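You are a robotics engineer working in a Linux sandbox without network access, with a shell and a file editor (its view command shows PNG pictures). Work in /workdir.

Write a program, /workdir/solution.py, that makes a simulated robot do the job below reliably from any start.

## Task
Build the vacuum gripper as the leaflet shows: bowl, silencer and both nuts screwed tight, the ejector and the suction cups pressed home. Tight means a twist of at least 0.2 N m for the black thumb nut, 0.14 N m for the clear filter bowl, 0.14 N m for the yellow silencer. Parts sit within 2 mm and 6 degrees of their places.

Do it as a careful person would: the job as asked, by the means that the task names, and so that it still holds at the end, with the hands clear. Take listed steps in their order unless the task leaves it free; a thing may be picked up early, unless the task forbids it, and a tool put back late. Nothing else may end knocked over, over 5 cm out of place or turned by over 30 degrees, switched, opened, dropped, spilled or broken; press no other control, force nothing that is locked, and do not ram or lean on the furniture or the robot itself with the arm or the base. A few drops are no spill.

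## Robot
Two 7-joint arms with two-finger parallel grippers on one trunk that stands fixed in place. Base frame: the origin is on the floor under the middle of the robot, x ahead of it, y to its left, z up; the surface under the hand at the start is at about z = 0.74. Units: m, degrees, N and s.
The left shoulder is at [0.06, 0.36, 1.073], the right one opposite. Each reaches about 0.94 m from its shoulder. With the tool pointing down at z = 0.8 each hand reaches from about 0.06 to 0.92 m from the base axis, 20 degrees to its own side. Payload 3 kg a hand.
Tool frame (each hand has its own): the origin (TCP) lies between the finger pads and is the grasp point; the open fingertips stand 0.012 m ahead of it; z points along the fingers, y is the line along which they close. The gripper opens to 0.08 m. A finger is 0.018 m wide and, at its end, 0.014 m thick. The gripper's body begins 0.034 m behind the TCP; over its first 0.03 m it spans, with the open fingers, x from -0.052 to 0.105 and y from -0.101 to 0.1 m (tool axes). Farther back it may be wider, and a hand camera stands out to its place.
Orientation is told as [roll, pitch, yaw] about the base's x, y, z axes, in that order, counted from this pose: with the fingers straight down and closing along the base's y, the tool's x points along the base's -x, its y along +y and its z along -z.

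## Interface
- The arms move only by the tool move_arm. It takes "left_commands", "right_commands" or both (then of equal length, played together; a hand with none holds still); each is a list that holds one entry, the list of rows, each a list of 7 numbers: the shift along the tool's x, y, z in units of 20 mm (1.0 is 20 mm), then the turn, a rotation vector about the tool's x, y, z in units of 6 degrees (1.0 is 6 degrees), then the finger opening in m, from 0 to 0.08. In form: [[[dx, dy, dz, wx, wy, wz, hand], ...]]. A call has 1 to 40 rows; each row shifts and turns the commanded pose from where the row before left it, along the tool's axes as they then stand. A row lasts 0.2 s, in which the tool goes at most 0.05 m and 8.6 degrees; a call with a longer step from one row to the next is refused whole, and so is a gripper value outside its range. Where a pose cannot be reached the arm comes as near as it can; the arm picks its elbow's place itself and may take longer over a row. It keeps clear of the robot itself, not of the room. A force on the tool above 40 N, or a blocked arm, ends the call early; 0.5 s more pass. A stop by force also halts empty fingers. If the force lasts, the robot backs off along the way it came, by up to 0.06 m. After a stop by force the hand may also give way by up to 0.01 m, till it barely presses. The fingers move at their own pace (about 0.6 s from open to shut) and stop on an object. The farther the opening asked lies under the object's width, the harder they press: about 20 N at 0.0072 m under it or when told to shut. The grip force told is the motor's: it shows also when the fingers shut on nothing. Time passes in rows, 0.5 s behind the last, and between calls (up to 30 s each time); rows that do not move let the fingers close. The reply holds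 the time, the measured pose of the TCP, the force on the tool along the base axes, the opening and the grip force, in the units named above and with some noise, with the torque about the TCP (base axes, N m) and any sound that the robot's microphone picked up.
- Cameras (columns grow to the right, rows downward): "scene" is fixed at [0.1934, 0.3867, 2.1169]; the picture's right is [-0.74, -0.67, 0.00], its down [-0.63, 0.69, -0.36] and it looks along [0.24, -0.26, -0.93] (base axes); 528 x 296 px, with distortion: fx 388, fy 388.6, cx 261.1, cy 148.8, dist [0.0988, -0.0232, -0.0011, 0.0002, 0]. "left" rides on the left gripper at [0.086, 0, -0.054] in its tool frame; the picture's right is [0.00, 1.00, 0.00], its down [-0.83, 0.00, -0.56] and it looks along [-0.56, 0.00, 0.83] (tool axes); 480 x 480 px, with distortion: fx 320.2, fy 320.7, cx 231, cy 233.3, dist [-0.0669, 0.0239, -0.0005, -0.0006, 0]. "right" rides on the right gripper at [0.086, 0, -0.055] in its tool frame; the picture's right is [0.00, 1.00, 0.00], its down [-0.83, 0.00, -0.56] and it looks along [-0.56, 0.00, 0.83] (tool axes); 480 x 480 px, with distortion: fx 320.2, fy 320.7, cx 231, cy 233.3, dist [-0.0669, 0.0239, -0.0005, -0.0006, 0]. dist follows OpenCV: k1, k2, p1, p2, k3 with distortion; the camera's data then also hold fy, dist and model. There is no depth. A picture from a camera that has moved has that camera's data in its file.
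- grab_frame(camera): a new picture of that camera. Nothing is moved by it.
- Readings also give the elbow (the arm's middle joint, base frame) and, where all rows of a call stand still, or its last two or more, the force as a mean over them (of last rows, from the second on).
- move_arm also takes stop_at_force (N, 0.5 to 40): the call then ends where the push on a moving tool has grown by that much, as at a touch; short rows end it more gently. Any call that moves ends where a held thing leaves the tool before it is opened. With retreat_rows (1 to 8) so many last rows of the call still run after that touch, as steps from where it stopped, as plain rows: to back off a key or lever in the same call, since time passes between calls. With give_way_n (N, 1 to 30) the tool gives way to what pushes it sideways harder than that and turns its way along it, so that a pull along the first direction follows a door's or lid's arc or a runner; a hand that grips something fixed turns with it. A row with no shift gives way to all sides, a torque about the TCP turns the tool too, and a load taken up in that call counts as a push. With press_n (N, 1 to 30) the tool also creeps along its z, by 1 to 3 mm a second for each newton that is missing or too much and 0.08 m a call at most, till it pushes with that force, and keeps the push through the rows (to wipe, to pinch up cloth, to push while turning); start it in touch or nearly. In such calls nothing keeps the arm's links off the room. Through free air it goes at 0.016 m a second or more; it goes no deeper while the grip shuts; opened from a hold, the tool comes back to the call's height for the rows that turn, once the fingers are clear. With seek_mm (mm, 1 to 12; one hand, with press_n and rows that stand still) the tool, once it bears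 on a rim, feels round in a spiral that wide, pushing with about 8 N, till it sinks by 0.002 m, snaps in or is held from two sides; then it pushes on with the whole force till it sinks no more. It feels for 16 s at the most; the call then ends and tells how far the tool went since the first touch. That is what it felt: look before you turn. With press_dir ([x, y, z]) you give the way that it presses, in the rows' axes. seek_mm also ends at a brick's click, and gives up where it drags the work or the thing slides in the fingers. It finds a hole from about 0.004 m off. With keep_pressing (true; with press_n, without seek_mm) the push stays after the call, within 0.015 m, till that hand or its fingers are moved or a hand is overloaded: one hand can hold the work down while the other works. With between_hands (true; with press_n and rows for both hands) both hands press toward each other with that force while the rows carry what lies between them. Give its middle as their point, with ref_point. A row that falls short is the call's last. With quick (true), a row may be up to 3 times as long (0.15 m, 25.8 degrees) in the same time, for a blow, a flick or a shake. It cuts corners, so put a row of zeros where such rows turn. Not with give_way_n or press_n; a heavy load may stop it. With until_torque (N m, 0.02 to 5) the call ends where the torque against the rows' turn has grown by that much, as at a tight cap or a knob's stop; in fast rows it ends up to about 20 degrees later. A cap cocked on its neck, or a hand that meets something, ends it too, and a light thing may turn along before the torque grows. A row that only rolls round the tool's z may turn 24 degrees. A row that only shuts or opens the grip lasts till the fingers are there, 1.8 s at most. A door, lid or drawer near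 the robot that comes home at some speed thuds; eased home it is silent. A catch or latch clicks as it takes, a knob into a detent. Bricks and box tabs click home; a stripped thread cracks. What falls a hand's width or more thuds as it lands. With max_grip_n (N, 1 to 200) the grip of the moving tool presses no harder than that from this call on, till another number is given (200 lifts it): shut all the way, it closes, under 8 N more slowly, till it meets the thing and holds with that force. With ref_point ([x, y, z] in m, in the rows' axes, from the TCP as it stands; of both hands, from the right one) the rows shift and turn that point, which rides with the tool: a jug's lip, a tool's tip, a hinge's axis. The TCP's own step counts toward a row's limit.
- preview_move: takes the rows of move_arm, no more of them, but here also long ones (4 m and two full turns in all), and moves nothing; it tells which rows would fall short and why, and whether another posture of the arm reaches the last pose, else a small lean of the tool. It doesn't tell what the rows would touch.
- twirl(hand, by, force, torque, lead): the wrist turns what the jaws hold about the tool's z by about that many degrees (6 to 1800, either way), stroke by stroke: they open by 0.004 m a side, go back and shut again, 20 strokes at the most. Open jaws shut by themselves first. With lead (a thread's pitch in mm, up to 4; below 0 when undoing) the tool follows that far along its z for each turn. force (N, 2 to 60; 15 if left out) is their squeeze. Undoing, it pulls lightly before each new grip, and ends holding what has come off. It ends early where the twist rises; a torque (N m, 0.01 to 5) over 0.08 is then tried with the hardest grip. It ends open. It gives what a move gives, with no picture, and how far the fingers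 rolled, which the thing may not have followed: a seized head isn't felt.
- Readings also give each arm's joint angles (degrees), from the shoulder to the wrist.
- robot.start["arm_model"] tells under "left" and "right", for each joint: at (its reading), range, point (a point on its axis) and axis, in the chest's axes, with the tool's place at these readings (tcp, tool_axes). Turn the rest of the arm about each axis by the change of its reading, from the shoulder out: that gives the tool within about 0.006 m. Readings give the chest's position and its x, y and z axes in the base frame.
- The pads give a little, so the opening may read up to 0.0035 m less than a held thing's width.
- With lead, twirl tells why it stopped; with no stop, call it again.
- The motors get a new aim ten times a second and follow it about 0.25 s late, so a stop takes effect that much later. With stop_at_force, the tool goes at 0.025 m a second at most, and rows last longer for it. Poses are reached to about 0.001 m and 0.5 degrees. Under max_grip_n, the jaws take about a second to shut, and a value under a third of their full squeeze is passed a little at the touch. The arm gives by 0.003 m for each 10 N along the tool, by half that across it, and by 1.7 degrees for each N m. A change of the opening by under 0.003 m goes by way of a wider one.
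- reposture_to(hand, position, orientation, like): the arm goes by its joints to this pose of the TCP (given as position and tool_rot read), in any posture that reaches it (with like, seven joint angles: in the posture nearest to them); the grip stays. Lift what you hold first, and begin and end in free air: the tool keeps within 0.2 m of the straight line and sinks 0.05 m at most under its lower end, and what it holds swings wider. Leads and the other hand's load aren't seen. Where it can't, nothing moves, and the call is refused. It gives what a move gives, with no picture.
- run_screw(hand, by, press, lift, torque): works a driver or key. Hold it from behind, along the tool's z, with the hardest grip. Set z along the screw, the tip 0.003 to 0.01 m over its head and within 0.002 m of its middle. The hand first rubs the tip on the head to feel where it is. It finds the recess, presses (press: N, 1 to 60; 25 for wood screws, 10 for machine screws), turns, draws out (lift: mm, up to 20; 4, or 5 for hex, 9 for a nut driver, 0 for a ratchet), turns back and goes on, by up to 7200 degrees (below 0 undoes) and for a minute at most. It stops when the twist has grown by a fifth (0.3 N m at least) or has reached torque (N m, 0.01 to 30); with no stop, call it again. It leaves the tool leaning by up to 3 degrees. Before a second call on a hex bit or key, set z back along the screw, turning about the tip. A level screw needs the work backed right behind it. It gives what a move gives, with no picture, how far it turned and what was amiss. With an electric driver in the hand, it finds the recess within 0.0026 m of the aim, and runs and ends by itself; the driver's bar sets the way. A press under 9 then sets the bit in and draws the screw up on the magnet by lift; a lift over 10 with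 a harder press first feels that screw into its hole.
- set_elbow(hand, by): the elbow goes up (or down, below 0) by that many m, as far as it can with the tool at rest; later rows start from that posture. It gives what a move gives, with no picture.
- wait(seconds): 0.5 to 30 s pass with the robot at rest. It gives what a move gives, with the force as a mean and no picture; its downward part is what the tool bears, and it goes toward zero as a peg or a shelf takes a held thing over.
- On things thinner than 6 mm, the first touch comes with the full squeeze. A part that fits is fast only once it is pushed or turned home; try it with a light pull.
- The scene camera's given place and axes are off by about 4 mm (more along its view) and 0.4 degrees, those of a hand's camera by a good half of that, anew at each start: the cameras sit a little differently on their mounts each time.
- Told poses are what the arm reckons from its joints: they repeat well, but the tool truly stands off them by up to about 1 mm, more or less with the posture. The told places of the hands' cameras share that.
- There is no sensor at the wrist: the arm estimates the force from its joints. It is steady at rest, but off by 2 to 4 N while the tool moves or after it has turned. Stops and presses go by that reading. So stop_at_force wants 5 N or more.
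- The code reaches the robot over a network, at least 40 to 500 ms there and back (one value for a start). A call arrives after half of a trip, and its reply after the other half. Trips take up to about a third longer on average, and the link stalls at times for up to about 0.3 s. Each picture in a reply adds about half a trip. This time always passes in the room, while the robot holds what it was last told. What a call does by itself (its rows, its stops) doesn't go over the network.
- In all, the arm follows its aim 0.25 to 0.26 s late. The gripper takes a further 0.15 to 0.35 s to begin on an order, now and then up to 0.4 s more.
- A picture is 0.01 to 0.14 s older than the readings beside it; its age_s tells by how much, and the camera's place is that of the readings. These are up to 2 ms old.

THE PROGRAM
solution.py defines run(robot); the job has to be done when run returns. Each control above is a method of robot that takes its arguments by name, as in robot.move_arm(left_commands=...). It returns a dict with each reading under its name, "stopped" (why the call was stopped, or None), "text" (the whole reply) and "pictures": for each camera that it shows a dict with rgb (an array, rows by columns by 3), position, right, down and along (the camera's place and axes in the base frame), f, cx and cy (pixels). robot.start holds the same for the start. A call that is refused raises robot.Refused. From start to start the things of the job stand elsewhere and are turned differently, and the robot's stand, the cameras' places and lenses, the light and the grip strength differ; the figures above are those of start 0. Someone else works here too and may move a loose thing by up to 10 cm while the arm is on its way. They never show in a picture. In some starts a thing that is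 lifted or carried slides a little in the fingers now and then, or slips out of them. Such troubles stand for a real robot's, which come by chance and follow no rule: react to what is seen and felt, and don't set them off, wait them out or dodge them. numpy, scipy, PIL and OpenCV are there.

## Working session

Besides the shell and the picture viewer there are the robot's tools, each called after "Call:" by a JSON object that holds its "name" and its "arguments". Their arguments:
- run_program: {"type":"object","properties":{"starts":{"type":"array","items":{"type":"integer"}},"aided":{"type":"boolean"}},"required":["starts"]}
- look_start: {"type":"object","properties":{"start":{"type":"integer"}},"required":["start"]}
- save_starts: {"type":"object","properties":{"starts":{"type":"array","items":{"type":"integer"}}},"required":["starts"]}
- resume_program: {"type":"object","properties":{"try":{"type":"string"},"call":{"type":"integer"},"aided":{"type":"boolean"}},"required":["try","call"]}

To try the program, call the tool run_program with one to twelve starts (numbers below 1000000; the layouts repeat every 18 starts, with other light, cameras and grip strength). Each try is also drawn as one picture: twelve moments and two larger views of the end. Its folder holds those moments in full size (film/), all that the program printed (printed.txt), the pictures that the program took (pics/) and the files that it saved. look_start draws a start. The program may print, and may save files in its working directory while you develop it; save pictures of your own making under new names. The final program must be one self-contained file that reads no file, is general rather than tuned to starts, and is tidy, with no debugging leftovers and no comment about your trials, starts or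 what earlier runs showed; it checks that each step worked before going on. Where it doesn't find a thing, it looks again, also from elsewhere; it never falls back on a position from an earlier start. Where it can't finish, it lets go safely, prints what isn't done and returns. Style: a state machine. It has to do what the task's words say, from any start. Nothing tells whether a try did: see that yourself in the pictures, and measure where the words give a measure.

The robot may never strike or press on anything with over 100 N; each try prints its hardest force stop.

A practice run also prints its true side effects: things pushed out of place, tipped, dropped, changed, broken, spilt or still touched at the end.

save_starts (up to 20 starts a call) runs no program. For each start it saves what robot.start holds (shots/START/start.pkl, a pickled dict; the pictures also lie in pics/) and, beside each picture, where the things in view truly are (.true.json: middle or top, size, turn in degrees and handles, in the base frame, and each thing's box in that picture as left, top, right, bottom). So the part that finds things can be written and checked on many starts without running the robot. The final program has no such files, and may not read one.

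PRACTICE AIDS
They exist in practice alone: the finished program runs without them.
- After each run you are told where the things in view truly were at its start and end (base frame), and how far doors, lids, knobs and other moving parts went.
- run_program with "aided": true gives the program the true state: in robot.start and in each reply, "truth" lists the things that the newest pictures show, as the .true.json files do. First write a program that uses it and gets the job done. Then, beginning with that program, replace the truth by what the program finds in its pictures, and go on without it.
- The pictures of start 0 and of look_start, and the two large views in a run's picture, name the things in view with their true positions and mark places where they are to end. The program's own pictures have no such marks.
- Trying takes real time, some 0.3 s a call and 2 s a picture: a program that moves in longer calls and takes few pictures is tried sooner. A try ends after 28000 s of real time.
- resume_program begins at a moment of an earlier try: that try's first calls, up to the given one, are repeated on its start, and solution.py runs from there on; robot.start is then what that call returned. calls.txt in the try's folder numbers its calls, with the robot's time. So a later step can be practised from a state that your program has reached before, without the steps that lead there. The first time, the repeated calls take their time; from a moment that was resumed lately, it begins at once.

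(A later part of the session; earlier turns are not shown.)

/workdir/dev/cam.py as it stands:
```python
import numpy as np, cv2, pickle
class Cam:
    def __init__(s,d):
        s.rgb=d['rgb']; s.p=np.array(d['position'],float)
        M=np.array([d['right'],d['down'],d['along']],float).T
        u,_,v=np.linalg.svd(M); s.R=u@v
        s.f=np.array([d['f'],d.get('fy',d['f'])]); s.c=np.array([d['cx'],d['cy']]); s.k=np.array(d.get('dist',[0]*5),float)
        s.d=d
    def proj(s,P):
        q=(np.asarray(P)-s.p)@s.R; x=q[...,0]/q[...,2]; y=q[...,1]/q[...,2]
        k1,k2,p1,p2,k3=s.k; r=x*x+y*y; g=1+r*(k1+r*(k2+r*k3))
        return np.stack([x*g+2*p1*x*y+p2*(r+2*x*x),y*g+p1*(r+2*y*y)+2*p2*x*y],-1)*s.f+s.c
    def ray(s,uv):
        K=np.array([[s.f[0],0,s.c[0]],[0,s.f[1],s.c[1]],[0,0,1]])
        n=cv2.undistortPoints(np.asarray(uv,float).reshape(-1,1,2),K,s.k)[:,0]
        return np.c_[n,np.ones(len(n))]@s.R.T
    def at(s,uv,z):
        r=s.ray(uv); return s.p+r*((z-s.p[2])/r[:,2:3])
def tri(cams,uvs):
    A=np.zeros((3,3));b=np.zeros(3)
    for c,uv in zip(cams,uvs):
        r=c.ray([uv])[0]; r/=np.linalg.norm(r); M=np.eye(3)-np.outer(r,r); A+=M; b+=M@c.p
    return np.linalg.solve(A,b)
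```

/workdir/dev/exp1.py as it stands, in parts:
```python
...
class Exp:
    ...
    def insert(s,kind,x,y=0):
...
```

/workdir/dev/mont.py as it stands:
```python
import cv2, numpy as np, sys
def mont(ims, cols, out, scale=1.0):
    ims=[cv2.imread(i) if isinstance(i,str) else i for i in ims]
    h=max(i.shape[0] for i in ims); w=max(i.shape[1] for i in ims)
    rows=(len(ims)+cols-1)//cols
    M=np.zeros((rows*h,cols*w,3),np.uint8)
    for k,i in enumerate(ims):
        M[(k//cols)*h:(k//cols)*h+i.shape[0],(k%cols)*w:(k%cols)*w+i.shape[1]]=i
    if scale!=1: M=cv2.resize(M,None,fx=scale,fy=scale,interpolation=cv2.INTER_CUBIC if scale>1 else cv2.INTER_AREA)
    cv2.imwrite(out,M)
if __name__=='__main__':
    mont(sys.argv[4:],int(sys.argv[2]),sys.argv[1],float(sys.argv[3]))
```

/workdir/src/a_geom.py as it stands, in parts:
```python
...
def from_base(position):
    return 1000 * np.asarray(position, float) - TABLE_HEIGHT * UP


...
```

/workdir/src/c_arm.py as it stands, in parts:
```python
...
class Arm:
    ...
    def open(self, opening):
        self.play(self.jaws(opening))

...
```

View /workdir/view/a.png

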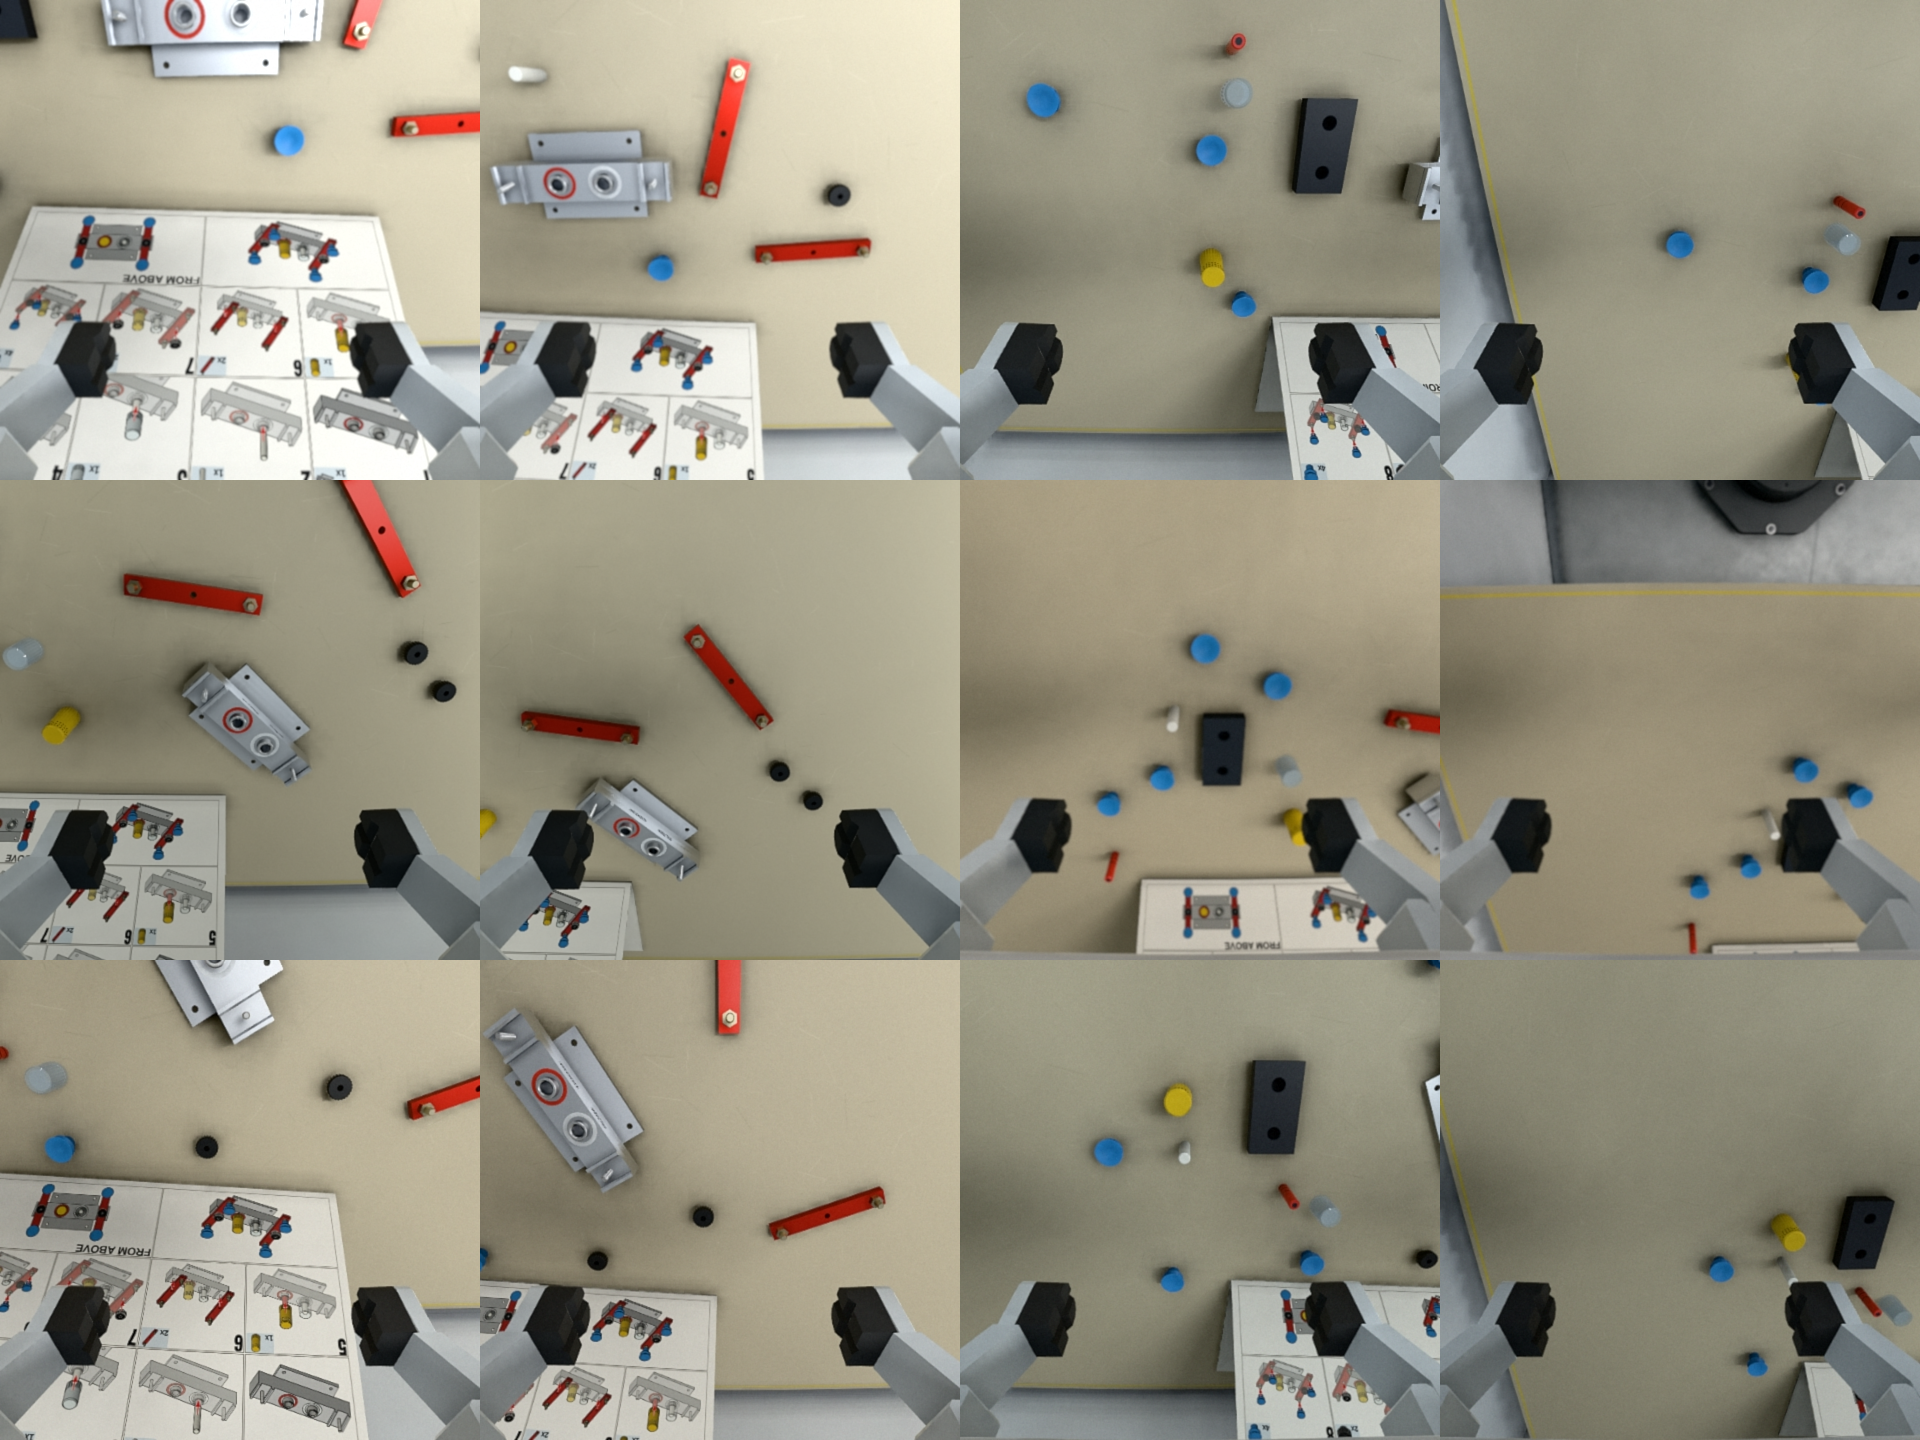

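Call:
{"name": "run_program", "arguments": {"starts": [0], "aided": true}}

```text
start 0: the program ran to its end; ended at 152 s after 35 calls; force stops 0; side effects: none; picture: runs/019_start0/film.png
truly, at the start (base frame, m): silver gripper body middle [0.589, 0.185, 0.766], turned -89.0 degrees; red cross bar middle [0.542, 0.331, 0.753], turned 78.0 degrees; red cross bar middle [0.679, 0.443, 0.753], turned -176.0 degrees; white filter element middle [0.485, 0.147, 0.764], turned 67.0 degrees; black thumb nut middle [0.606, 0.461, 0.748], turned 112.0 degrees; blue suction cup middle [0.508, -0.289, 0.752], turned 179.0 degrees; blue suction cup middle [0.696, 0.26, 0.752], turned -85.0 degrees; blue suction cup middle [0.747, -0.082, 0.752], turned 41.0 degrees; blue suction cup middle [0.557, -0.127, 0.752], turned -106.0 degrees; red ejector cartridge middle [0.463, -0.108, 0.764], turned 88.0 degrees; clear filter bowl middle [0.503, -0.104, 0.758], turned -110.0 degrees; yellow silencer middle [0.69, -0.124, 0.763], turned -147.0 degrees; black cartridge stand middle [0.555, -0.01, 0.749], turned -90.0 degrees; leaflet middle [0.881, 0.168, 0.873], turned -92.0 degrees
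truly, at the end (base frame, m): silver gripper body middle [0.589, 0.185, 0.766], turned -89.0 degrees; red cross bar middle [0.542, 0.331, 0.753], turned 78.0 degrees; red cross bar middle [0.679, 0.443, 0.753], turned -176.0 degrees; white filter element middle [0.485, 0.147, 0.764], turned 67.0 degrees; black thumb nut middle [0.606, 0.461, 0.748], turned 112.0 degrees; blue suction cup middle [0.508, -0.289, 0.752], turned 179.0 degrees; blue suction cup middle [0.696, 0.26, 0.752], turned -85.0 degrees; blue suction cup middle [0.747, -0.082, 0.752], turned 41.0 degrees; blue suction cup middle [0.557, -0.127, 0.752], turned -106.0 degrees; red ejector cartridge middle [0.463, -0.108, 0.764], turned 88.0 degrees; clear filter bowl middle [0.503, -0.104, 0.758], turned -110.0 degrees; yellow silencer middle [0.69, -0.124, 0.763], turned -147.0 degrees; black cartridge stand middle [0.555, -0.01, 0.749], turned -90.0 degrees; leaflet middle [0.881, 0.168, 0.873], turned -92.0 degrees
[0, 0, 0.003, 0, 0, 0] 80 [-0.3 -0.1 -8.1] [0. 0. 0.]
[0, 0, 0.002, 0, 0, 0] 80 [0. 0. 0.] [0. 0. 0.]
[0, 0, 0, 0, 0, 0.01] 80 [ 0.   0.1 -0.1] [ 0.  0. -5.]
[0, 0, 0, 0, 0, 0.006666666666666667] 80 [ 0.   0.  -0.1] [ 0.  0. -3.]
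[0, 0, 0, 0, 0, 0.0006666666666666666] 80 [0. 0. 0.] [0. 0. 0.]
[-0.2 -0.1  0.3]
[ 0.2  0.  -2.3]
t: 152.2
left_position: [0.539, 0.1803, 1.0249]
left_tool_rot: [0.3, 0.2, -8.1]
left_ft_force: [-1.9, -0.8, 1.2]
left_torque: [0.08, -0.15, 0.11]
left_gripper_width: 0.0799
left_gripper_force: 0.2
left_joint angles: [10.4, -3.0, 10.2, 129.2, 0.4, 54.0, 12.2]
left_elbow: [0.1209, 0.334, 1.3931]
right_position: [0.6344, -0.2334, 1.0658]
right_tool_rot: [0.0, 0.0, 0.0]
right_ft_force: [-2.7, 0.4, 2.1]
right_torque: [-0.43, -0.08, -0.13]
right_gripper_width: 0.0799
right_gripper_force: 0.1
right_joint angles: [7.9, 7.2, 4.7, 110.2, -0.7, 62.6, 12.9]
right_elbow: [0.1789, -0.3369, 1.3759]
left joints allow a turn about the tool's z of: [220.0, -100.0]
chest position: [-0.0, -0.0002, 1.073]
chest axes: [[1.0, 0.0, 0.0], [0.0, 1.0, 0.0], [0.0, 0.0, 1.0]]
{'stopped': None, 'text': 'left hand would fall short: row 8, 9, 10, 11, 12, 13, 14, 15, 16 (row 8: the arm would meet the other arm; short by 0.012 m and 0.0 degrees; no clear posture reaches the last pose from here)', 'left hand would fall short': 'row 8, 9, 10, 11, 12, 13, 14, 15, 16 (row 8: the arm would meet the other arm; short by 0.012 m and 0.0 degrees; no clear posture reaches the last pose from here)', 'pictures': {}}
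```

```bash
cd /workdir && python -c "
import pickle,glob,sys,cv2
sys.path.insert(0,'dev')
from mont import mont
L=[]
fs=sorted(glob.glob('runs/018_start41/0*.pkl'))
for i in [0,1,3,4,5,7,8,9,10,11,13,14,15,17,18,20,22,24,28,33,34,35,37,38,39,47,49,51,53,54]:
    d=pickle.load(open(fs[i],'rb')); im=d['rgb'][...,::-1].copy(); cv2.putText(im,fs[i].split('/')[-1][:-4],(5,25),0,0.9,(0,0,0),2); L.append(im)
mont(L,6,'view/a.png',0.66)
"
```

```text
(no output)
```

View /workdir/view/a.png

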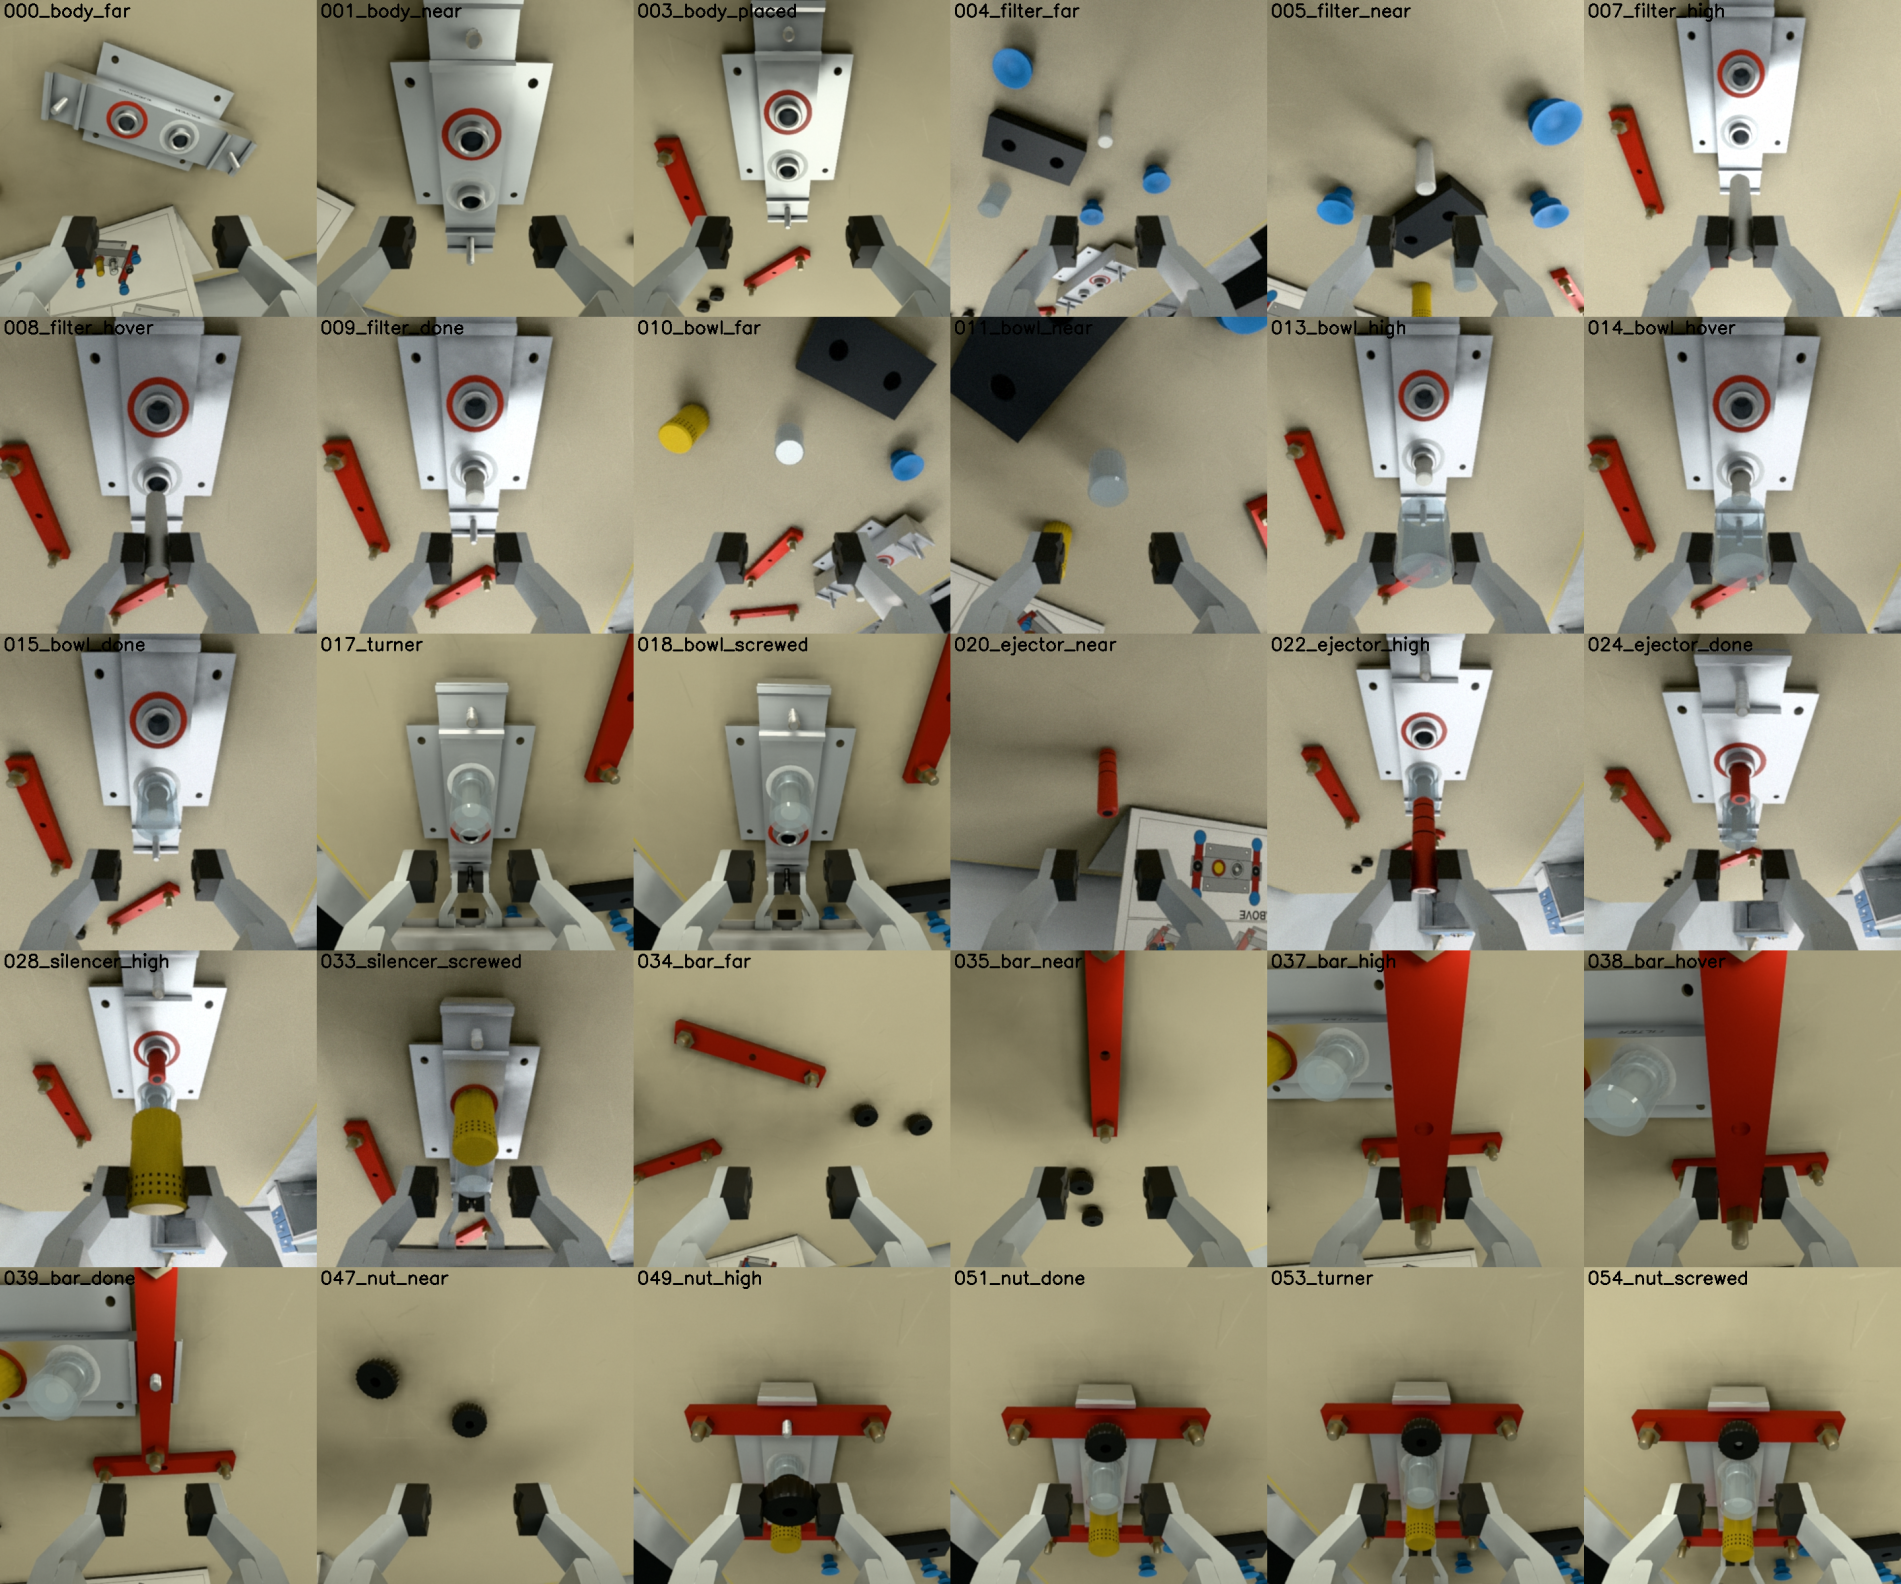

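```bash
cd /workdir && cat > dev/t1.py <<'E'
import pickle,glob,sys,cv2
sys.path.insert(0,'dev')
exec(open('src/a_geom.py').read())
np.set_printoptions(suppress=True,precision=2,linewidth=200)
for run in ['017_start36','018_start41','018_start50']:
  for side in('left','right'):
    M=[];B=[];A=[];Rs=[]
    for f in sorted(glob.glob('runs/%s/0*.pkl'%run)):
        d=pickle.load(open(f,'rb'))
        if d['side']!=side or 'grip' in f or 'blocked' in f: continue
        R=Rotation.from_euler('xyz',d['read'][side+'_tool_rot'],degrees=True).as_matrix(); p=from_base(d['read'][side+'_position']); c=from_base(d['position'])
        M.append((c-p)@R); A.append(np.c_[R,np.eye(3)]); B.append(c-p)
        Rs.append(Rotation.from_matrix(R.T@np.array([d['right'],d['down'],d['along']]).T).as_euler('xyz',degrees=True))
    x=np.linalg.lstsq(np.vstack(A),np.concatenate(B),rcond=1e-2)[0]
    print(run,side,np.mean(M,0),np.std(M,0),x,np.std(np.vstack(A)@x-np.concatenate(B)).round(2),np.mean(Rs,0),np.std(Rs,0),d['f'],d['cx'],d['cy'])
from mont import mont
L=[]
for s in (18,23,31,33):
    d=pickle.load(open(glob.glob('runs/01[34]_start%d/s4r.pkl'%s)[0],'rb')); L.append(d['rgb'][300:480,:,::-1])
mont(L,1,'view/a.png',3)
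E
python dev/t1.py
```

```text
017_start36 left [-86.65   0.22  54.41] [0.49 0.72 0.22] [-85.68  -0.09  54.13  -0.11   1.33   0.19] 0.17 [145.76  -0.01  90.  ] [0.03 0.03 0.03] 320.2 231.0 233.3
017_start36 right [-85.96   0.04  54.83] [0.16 0.15 0.15] [-86.07  -0.06  54.17  -0.1    0.1    0.68] 0.14 [145.81   0.05  90.  ] [0.03 0.03 0.02] 320.2 231.0 233.3
018_start41 left [-86.02  -0.42  54.38] [0.4  0.52 0.13] [-85.72  -0.03  55.08  -0.77   0.11  -0.71] 0.16 [145.81  -0.    89.97] [0.03 0.04 0.03] 320.2 231.0 233.3
018_start41 right [-85.63   0.11  54.97] [0.17 0.2  0.19] [-85.63   0.09  54.52  -0.04  -0.05   0.45] 0.18 [145.75  -0.01  89.98] [0.03 0.03 0.03] 320.2 231.0 233.3
018_start50 left [-84.62   0.29  54.3 ] [0.2  0.82 0.14] [-85.63  -0.01  27.15   0.82  -1.06  27.16] 0.15 [145.79   0.07  89.92] [0.05 0.05 0.03] 320.2 231.0 233.3
018_start50 right [-85.76  -0.08  55.13] [0.15 0.19 0.18] [-85.66  -0.16  27.42  -0.12  -0.09  27.72] 0.16 [145.8   -0.09  89.89] [0.03 0.03 0.02] 320.2 231.0 233.3
```

View /workdir/view/a.png

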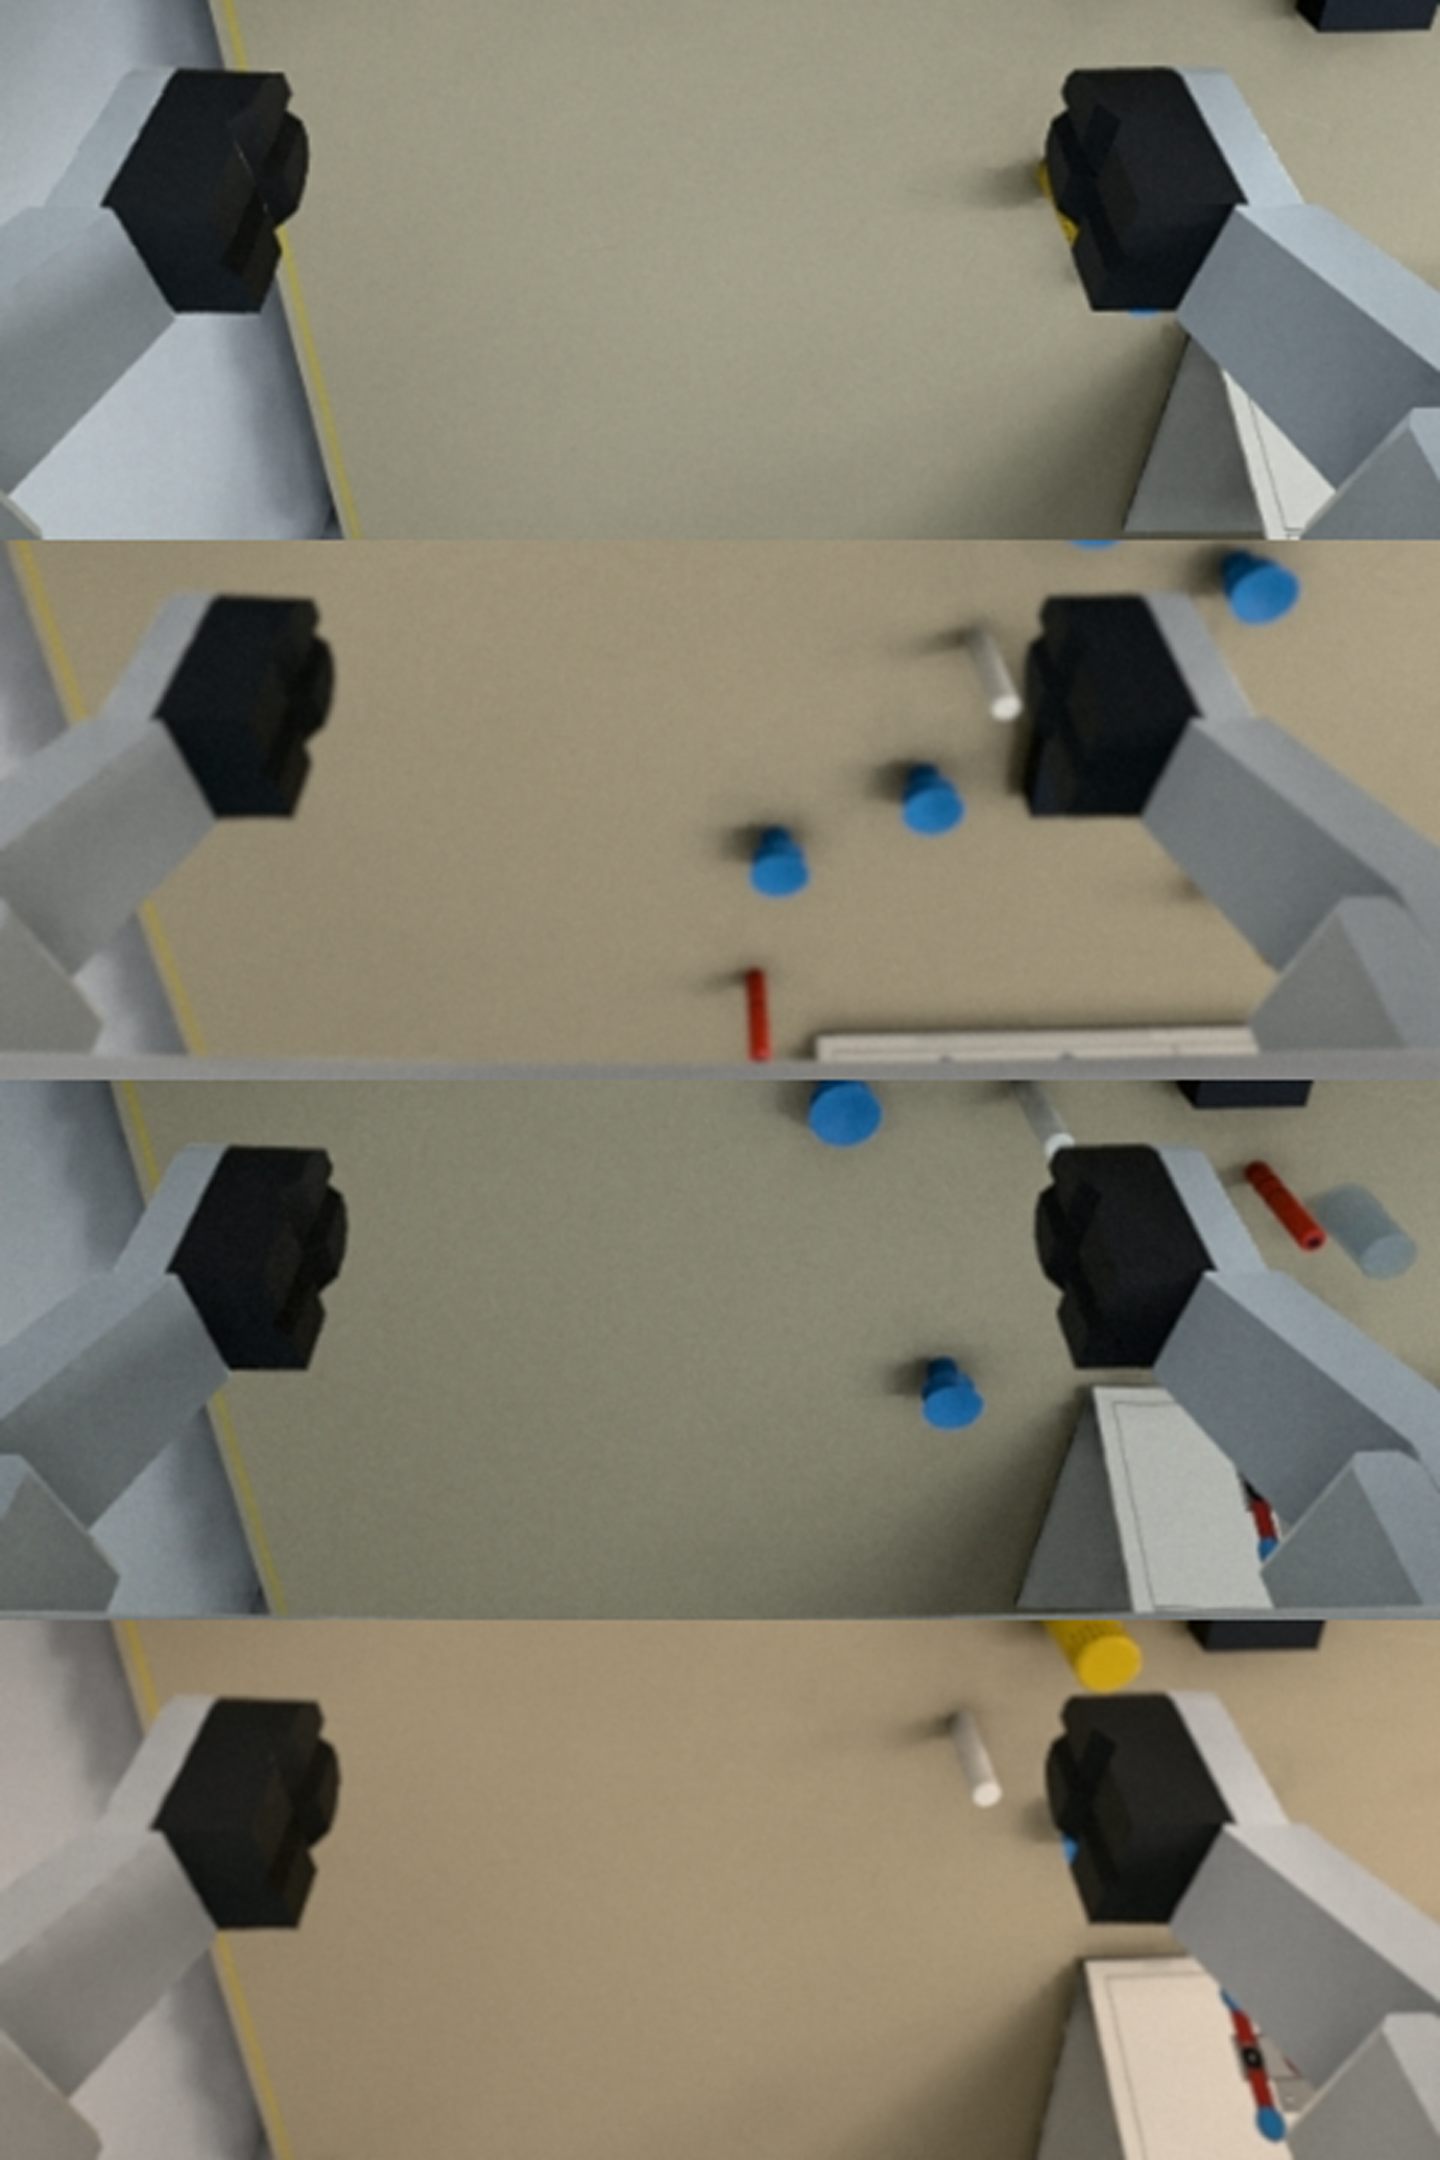

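```bash
cd /workdir && cat > dev/t1.py <<'E'
import pickle,glob,sys,cv2
sys.path.insert(0,'dev')
exec(open('src/a_geom.py').read())
np.set_printoptions(suppress=True,precision=2,linewidth=200)
for s in range(18,36):
  for side in('left','right'):
    d=pickle.load(open(glob.glob('runs/01[34]_start%d/s4%s.pkl'%(s,side[0]))[0],'rb'))
    R=Rotation.from_euler('xyz',d['read'][side+'_tool_rot'],degrees=True).as_matrix(); p=from_base(d['read'][side+'_position']); c=from_base(d['position'])
    ims=[pickle.load(open(f,'rb'))['rgb'].mean(2) for f in glob.glob('runs/01[34]_start%d/s?%s.pkl'%(s,side[0]))]
    g=np.max(ims,0); m=(g<0.4*np.median(g)).astype(np.uint8); m[:290]=0;m[430:]=0
    n,l,st,ce=cv2.connectedComponentsWithStats(m); k=np.argsort(-st[1:,4])[:2]+1; k=k[np.argsort(ce[k,0])]
    print(s,side[0],(c-p)@R,d['f'],d['cx'],d['cy'],d['dist'][:2],d['read'][side+'_gripper_width'],'sep %.1f mid'%(ce[k[1],0]-ce[k[0],0]),ce[k].mean(0),'roll %.2f'%np.degrees((ce[k[1],1]-ce[k[0],1])/(ce[k[1],0]-ce[k[0],0])),st[k,3])
E
python dev/t1.py
```

```text
18 l [-84.6   -1.09  54.34] 320.2 231.0 233.3 [-0.07  0.02] 0.0801 sep 290.8 mid [232.38 358.19] roll 0.11 [75 74]
18 r [-85.53  -0.25  54.87] 320.2 231.0 233.3 [-0.07  0.02] 0.0801 sep 308.4 mid [224.73 361.79] roll -0.16 [81 80]
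19 l [-85.49  -0.98  54.55] 320.2 231.0 233.3 [-0.07  0.02] 0.0801 sep 300.6 mid [223.6  365.49] roll 0.07 [78 79]
19 r [-85.68  -0.13  54.89] 320.2 231.0 233.3 [-0.07  0.02] 0.0801 sep 293.1 mid [232.55 359.21] roll -0.13 [76 75]
20 l [-85.41  -1.22  54.41] 320.2 231.0 233.3 [-0.07  0.02] 0.08 sep 298.7 mid [235.59 355.6 ] roll -0.13 [77 78]
20 r [-85.9   -0.23  55.2 ] 320.2 231.0 233.3 [-0.07  0.02] 0.08 sep 287.9 mid [223.95 357.82] roll -0.02 [77 75]
21 l [-86.42  -0.79  54.14] 320.2 231.0 233.3 [-0.07  0.02] 0.0801 sep 295.7 mid [228.83 358.2 ] roll -0.12 [78 79]
21 r [-85.94  -0.33  55.27] 320.2 231.0 233.3 [-0.07  0.02] 0.0801 sep 300.6 mid [220.95 356.01] roll 0.03 [79 79]
22 l [-84.29   0.13  54.57] 320.2 231.0 233.3 [-0.07  0.02] 0.08 sep 302.0 mid [233.46 355.27] roll -0.17 [79 79]
22 r [-85.2   -0.12  55.5 ] 320.2 231.0 233.3 [-0.07  0.02] 0.08 sep 304.2 mid [231.75 359.43] roll -0.12 [79 79]
23 l [-86.66  -0.08  54.3 ] 320.2 231.0 233.3 [-0.07  0.02] 0.0801 sep 300.9 mid [233.55 367.48] roll -0.24 [79 79]
23 r [-85.61  -0.23  54.88] 320.2 231.0 233.3 [-0.07  0.02] 0.0801 sep 285.4 mid [225.59 353.87] roll -0.09 [74 73]
24 l [-84.68  -0.58  54.61] 320.2 231.0 233.3 [-0.07  0.02] 0.08 sep 286.4 mid [229.38 360.83] roll -0.08 [75 74]
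24 r [-85.39  -0.23  55.2 ] 320.2 231.0 233.3 [-0.07  0.02] 0.08 sep 299.5 mid [232.24 366.23] roll 0.12 [79 78]
25 l [-86.03   1.13  54.49] 320.2 231.0 233.3 [-0.07  0.02] 0.0799 sep 285.6 mid [226.78 358.61] roll 0.06 [74 74]
25 r [-85.7    0.08  54.98] 320.2 231.0 233.3 [-0.07  0.02] 0.0799 sep 288.3 mid [230.3  352.52] roll -0.29 [75 75]
26 l [-84.57  -0.86  54.28] 320.2 231.0 233.3 [-0.07  0.02] 0.0799 sep 316.8 mid [228.27 371.4 ] roll 0.07 [84 83]
26 r [-85.49  -0.42  55.18] 320.2 231.0 233.3 [-0.07  0.02] 0.0799 sep 289.0 mid [232.04 350.56] roll -0.25 [76 75]
27 l [-84.71  -1.2   54.58] 320.2 231.0 233.3 [-0.07  0.02] 0.0799 sep 308.2 mid [229.98 355.3 ] roll 0.27 [79 79]
27 r [-85.27  -0.1   54.87] 320.2 231.0 233.3 [-0.07  0.02] 0.0799 sep 292.2 mid [235.56 365.99] roll -0.13 [76 76]
28 l [-86.66   0.35  54.17] 320.2 231.0 233.3 [-0.07  0.02] 0.08 sep 315.4 mid [229.57 370.98] roll 0.26 [83 83]
28 r [-85.98  -0.24  54.95] 320.2 231.0 233.3 [-0.07  0.02] 0.08 sep 300.3 mid [235.59 368.3 ] roll -0.10 [78 79]
29 l [-86.29   0.78  54.1 ] 320.2 231.0 233.3 [-0.07  0.02] 0.0799 sep 309.3 mid [235.87 365.09] roll 0.16 [81 81]
29 r [-85.98   0.17  55.08] 320.2 231.0 233.3 [-0.07  0.02] 0.0799 sep 290.6 mid [224.12 351.81] roll 0.32 [75 75]
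30 l [-86.54   0.87  54.09] 320.2 231.0 233.3 [-0.07  0.02] 0.08 sep 307.1 mid [227.55 365.4 ] roll 0.24 [81 81]
30 r [-85.78   0.4   54.99] 320.2 231.0 233.3 [-0.07  0.02] 0.08 sep 303.3 mid [224.54 359.56] roll -0.18 [79 79]
31 l [-86.44  -1.08  54.24] 320.2 231.0 233.3 [-0.07  0.02] 0.08 sep 302.3 mid [230.08 364.36] roll 0.18 [79 79]
31 r [-85.72  -0.26  54.95] 320.2 231.0 233.3 [-0.07  0.02] 0.08 sep 284.6 mid [229.87 357.6 ] roll -0.08 [75 74]
32 l [-84.47   0.28  54.56] 320.2 231.0 233.3 [-0.07  0.02] 0.08 sep 294.4 mid [227.23 359.67] roll -0.05 [77 77]
32 r [-85.73  -0.15  55.08] 320.2 231.0 233.3 [-0.07  0.02] 0.08 sep 296.5 mid [230.27 369.06] roll 0.05 [77 77]
33 l [-84.76  -0.14  54.75] 320.2 231.0 233.3 [-0.07  0.02] 0.08 sep 303.7 mid [221.39 355.85] roll 0.02 [79 79]
33 r [-85.51  -0.12  54.9 ] 320.2 231.0 233.3 [-0.07  0.02] 0.08 sep 293.2 mid [230.43 362.22] roll -0.33 [77 76]
34 l [-85.12  -1.14  54.47] 320.2 231.0 233.3 [-0.07  0.02] 0.08 sep 289.0 mid [235.72 356.43] roll 0.02 [76 76]
34 r [-85.63  -0.25  54.98] 320.2 231.0 233.3 [-0.07  0.02] 0.08 sep 291.1 mid [230.7  361.79] roll -0.01 [77 77]
35 l [-84.68  -0.51  54.49] 320.2 231.0 233.3 [-0.07  0.02] 0.08 sep 294.8 mid [222.52 363.5 ] roll -0.11 [77 77]
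35 r [-85.12  -0.43  55.11] 320.2 231.0 233.3 [-0.07  0.02] 0.08 sep 297.0 mid [227.74 358.57] roll 0.02 [77 77]
```

```bash
cd /workdir && cat > dev/t2.py <<'E'
import pickle,glob,sys,cv2
sys.path.insert(0,'dev')
import numpy as np
from cam import Cam
np.set_printoptions(suppress=True,precision=2,linewidth=200)
S={}
T=[]
for f in glob.glob('runs/01[34]_start*/s??.pkl'):
    d=pickle.load(open(f,'rb')); c=Cam(d); im=cv2.GaussianBlur(d['rgb'].astype(np.float32),(0,0),1.0)+10
    lg=np.log(im); ft=np.dstack([lg[...,0]-lg[...,1],lg[...,2]-.5*(lg[...,0]+lg[...,1]),np.log(im.max(2))])
    uv=np.mgrid[0:480:8,0:300:8].reshape(2,-1).T; P=c.at(uv,0.74); ok=(P[:,0]>.36)&(P[:,0]<.77)&(abs(P[:,1]-.05)<.5)
    x=ft[uv[ok,1],uv[ok,0]]; t=np.median(x,0); T.append(np.r_[t[:2],np.exp(t[2]),np.median(abs(x-t),0)*1.48])
    for th in d['truth']:
        p=np.array(th['centre'])
        if 'leaf' in th['name']: continue
        if 'bar' in th['name']: y=np.radians(th['yaw']+90); p=p+[.03*np.cos(y),.03*np.sin(y),-.003]
        if 'body' in th['name']: y=np.radians(th['yaw']); p=p+[.05*np.cos(y),.05*np.sin(y),.004]
        for dz in ((-.015,0,.02) if th['size'][2] in(.048,.036,.046) else (0,)):
            u=c.proj(p+[0,0,dz*th['size'][2]/.048]).round().astype(int)
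            if 5<u[0]<475 and 5<u[1]<300: S.setdefault((th['name'],dz),[]).append(np.r_[ft[u[1],u[0]]-t,ft[u[1],u[0],:2]])
print('table',np.percentile(T,[0,5,50,95,100],axis=0).T)
for k,v in sorted(S.items()): print(k,len(v),*np.percentile(v,[1,10,50,90,99],axis=0).T[:3])
E
python dev/t2.py
```

```text
table [[ -0.06  -0.04   0.02   0.11   0.11]
 [ -0.26  -0.24  -0.15  -0.06  -0.05]
 [117.92 137.05 162.46 186.7  233.43]
 [  0.     0.     0.     0.01   0.01]
 [  0.     0.01   0.01   0.02   0.03]
 [  0.03   0.05   0.11   0.19   0.23]]
('black cartridge stand', 0) 86 [-0.4  -0.33 -0.2  -0.13 -0.11] [0.28 0.32 0.41 0.52 0.59] [-1.69 -1.47 -1.19 -0.96 -0.83]
('black thumb nut', 0) 113 [-0.44 -0.22 -0.12 -0.05 -0.01] [0.01 0.12 0.23 0.36 0.53] [-2.54 -2.23 -1.69 -1.21 -0.81]
('blue suction cup', 0) 271 [-1.56 -1.42 -1.24 -0.87 -0.71] [0.87 0.98 1.18 1.29 1.35] [-0.29 -0.15  0.03  0.18  0.28]
('clear filter bowl', -0.015) 65 [-0.13 -0.11 -0.1  -0.1  -0.09] [0.18 0.18 0.2  0.21 0.22] [-0.34 -0.28 -0.15  0.05  0.11]
('clear filter bowl', 0) 64 [-0.14 -0.13 -0.11 -0.1  -0.1 ] [0.2  0.2  0.22 0.24 0.25] [-0.25 -0.16 -0.03  0.08  0.16]
('clear filter bowl', 0.02) 61 [-0.14 -0.13 -0.13 -0.11 -0.1 ] [0.21 0.21 0.24 0.25 0.27] [-0.15 -0.09  0.01  0.12  0.16]
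('red cross bar', 0) 115 [0.82 1.2  1.5  1.62 1.81] [-1.46 -1.39 -1.22 -0.68 -0.33] [-0.43 -0.29 -0.03  0.35  0.51]
('red ejector cartridge', -0.015) 77 [0.4  0.75 1.11 1.27 1.36] [-1.29 -1.26 -1.09 -0.54 -0.32] [-0.61 -0.49 -0.29 -0.1   0.04]
('red ejector cartridge', 0) 70 [0.33 0.75 1.15 1.31 1.37] [-1.35 -1.27 -1.1  -0.47 -0.23] [-0.39 -0.32 -0.13 -0.01  0.1 ]
('red ejector cartridge', 0.02) 55 [0.22 0.52 0.9  1.17 1.26] [-1.07 -0.68 -0.43 -0.02  0.1 ] [-0.97 -0.72 -0.27  0.03  0.08]
('silver gripper body', 0) 63 [-0.1  -0.09 -0.08 -0.07 -0.05] [0.16 0.21 0.22 0.23 0.25] [-0.21 -0.14  0.13  0.39  0.58]
('white filter element', -0.015) 72 [-0.05 -0.05 -0.04 -0.03 -0.02] [0.05 0.08 0.1  0.12 0.15] [-0.42 -0.3  -0.12  0.05  0.36]
('white filter element', 0) 63 [-0.06 -0.05 -0.04 -0.03 -0.02] [0.06 0.09 0.11 0.13 0.16] [-0.2  -0.15  0.04  0.27  0.37]
('white filter element', 0.02) 58 [-0.06 -0.06 -0.05 -0.05 -0.03] [0.1  0.14 0.15 0.16 0.17] [0.01 0.15 0.27 0.37 0.42]
('yellow silencer', -0.015) 79 [0.1  0.11 0.12 0.13 0.13] [-2.15 -2.09 -1.97 -1.49 -1.21] [-0.3  -0.2  -0.03  0.23  0.26]
('yellow silencer', 0) 70 [0.1  0.11 0.12 0.13 0.14] [-2.02 -1.92 -1.68 -1.44 -1.07] [-0.28 -0.22  0.06  0.25  0.27]
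('yellow silencer', 0.02) 65 [0.1  0.1  0.11 0.12 0.12] [-1.93 -1.85 -1.62 -1.23 -0.99] [-0.07  0.04  0.19  0.25  0.28]
```

```bash
cd /workdir && cat > dev/t3.py <<'E'
import pickle,glob,sys,cv2,time
sys.path.insert(0,'dev')
import numpy as np
from mont import mont
def blur(i,s): return cv2.GaussianBlur(i,(0,0),s)
def colour_masks(rgb):
    level=np.log(blur(rgb.astype(np.float32),0.9)+10)
    red,green,blue=cv2.split(level)
    tone=cv2.merge([red-green,blue-(red+green)/2,level.max(axis=2)])
    coarse=cv2.resize(tone,None,fx=1/6,fy=1/6,interpolation=cv2.INTER_AREA)
    dull=(abs(coarse[...,0])<0.3)&(coarse[...,1]>-0.45)
    table=np.median(coarse[dull&(coarse[...,1]<=np.percentile(coarse[dull,1],40))],axis=0)
    for _ in range(3):
        bare=(np.linalg.norm((coarse-table)[...,:2],axis=2)<0.045).astype(np.float32)
        table=(blur(coarse*bare[...,None],5)+1e-3*table)/(blur(bare,5)[...,None]+1e-3)
    warm,cool,light=cv2.split(tone-cv2.resize(table,rgb.shape[1::-1]))
    m={'red':warm>0.45,'blue':(cool>0.6)&(warm<-0.5),'yellow':(cool<-0.7)&(warm<0.3)}
    m['black']=(light<-0.7)&~m['red']&~m['blue']&~m['yellow']
    m['pale']=(cool>0.06)&(cool<0.4)&(warm<0.05)&(warm>-.22)&~m['black']
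    m['table']=(abs(cool+.04)<0.1)&(abs(warm)<0.1)&~m['black']
    return m,cool
C={'table':(90,140,140),'red':(0,0,255),'blue':(255,0,0),'yellow':(0,255,255),'black':(0,0,0),'pale':(255,255,255)}
fs=sorted(glob.glob('runs/01[34]_start*/s??.pkl'))
st=[]
for f in fs:
    d=pickle.load(open(f,'rb')); t=time.time(); m,cool=colour_masks(d['rgb']); t=time.time()-t
    st.append((np.percentile(d['rgb'][:300],70),np.std((cool-blur(cool,4))[m['table']].clip(-.05,.05)),1-m['table'].mean()))
st=np.array(st); print(t)
sel=[fs[i] for k in range(3) for i in np.argsort(-st[:,k])[[0,3]]]+['runs/018_start41/005_filter_near.pkl','runs/018_start50/011_bowl_near.pkl','runs/018_start48/007_filter_high.pkl','runs/017_start36/047_nut_near.pkl']
L=[]
for f in sel:
    d=pickle.load(open(f,'rb')); m,cool=colour_masks(d['rgb']); o=np.full((480,480,3),(255,0,255),np.uint8)
    for k in C: o[m[k]]=C[k]
    L+=[d['rgb'][...,::-1],o]; print(f)
mont(L,4,'view/a.png',.75)
E
python dev/t3.py
```

```text
0.012668132781982422
runs/013_start18/s1l.pkl
runs/013_start18/s2l.pkl
runs/013_start24/s0l.pkl
runs/013_start26/s0l.pkl
runs/014_start30/s1r.pkl
runs/013_start24/s1r.pkl
runs/018_start41/005_filter_near.pkl
runs/018_start50/011_bowl_near.pkl
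runs/018_start48/007_filter_high.pkl
runs/017_start36/047_nut_near.pkl
```

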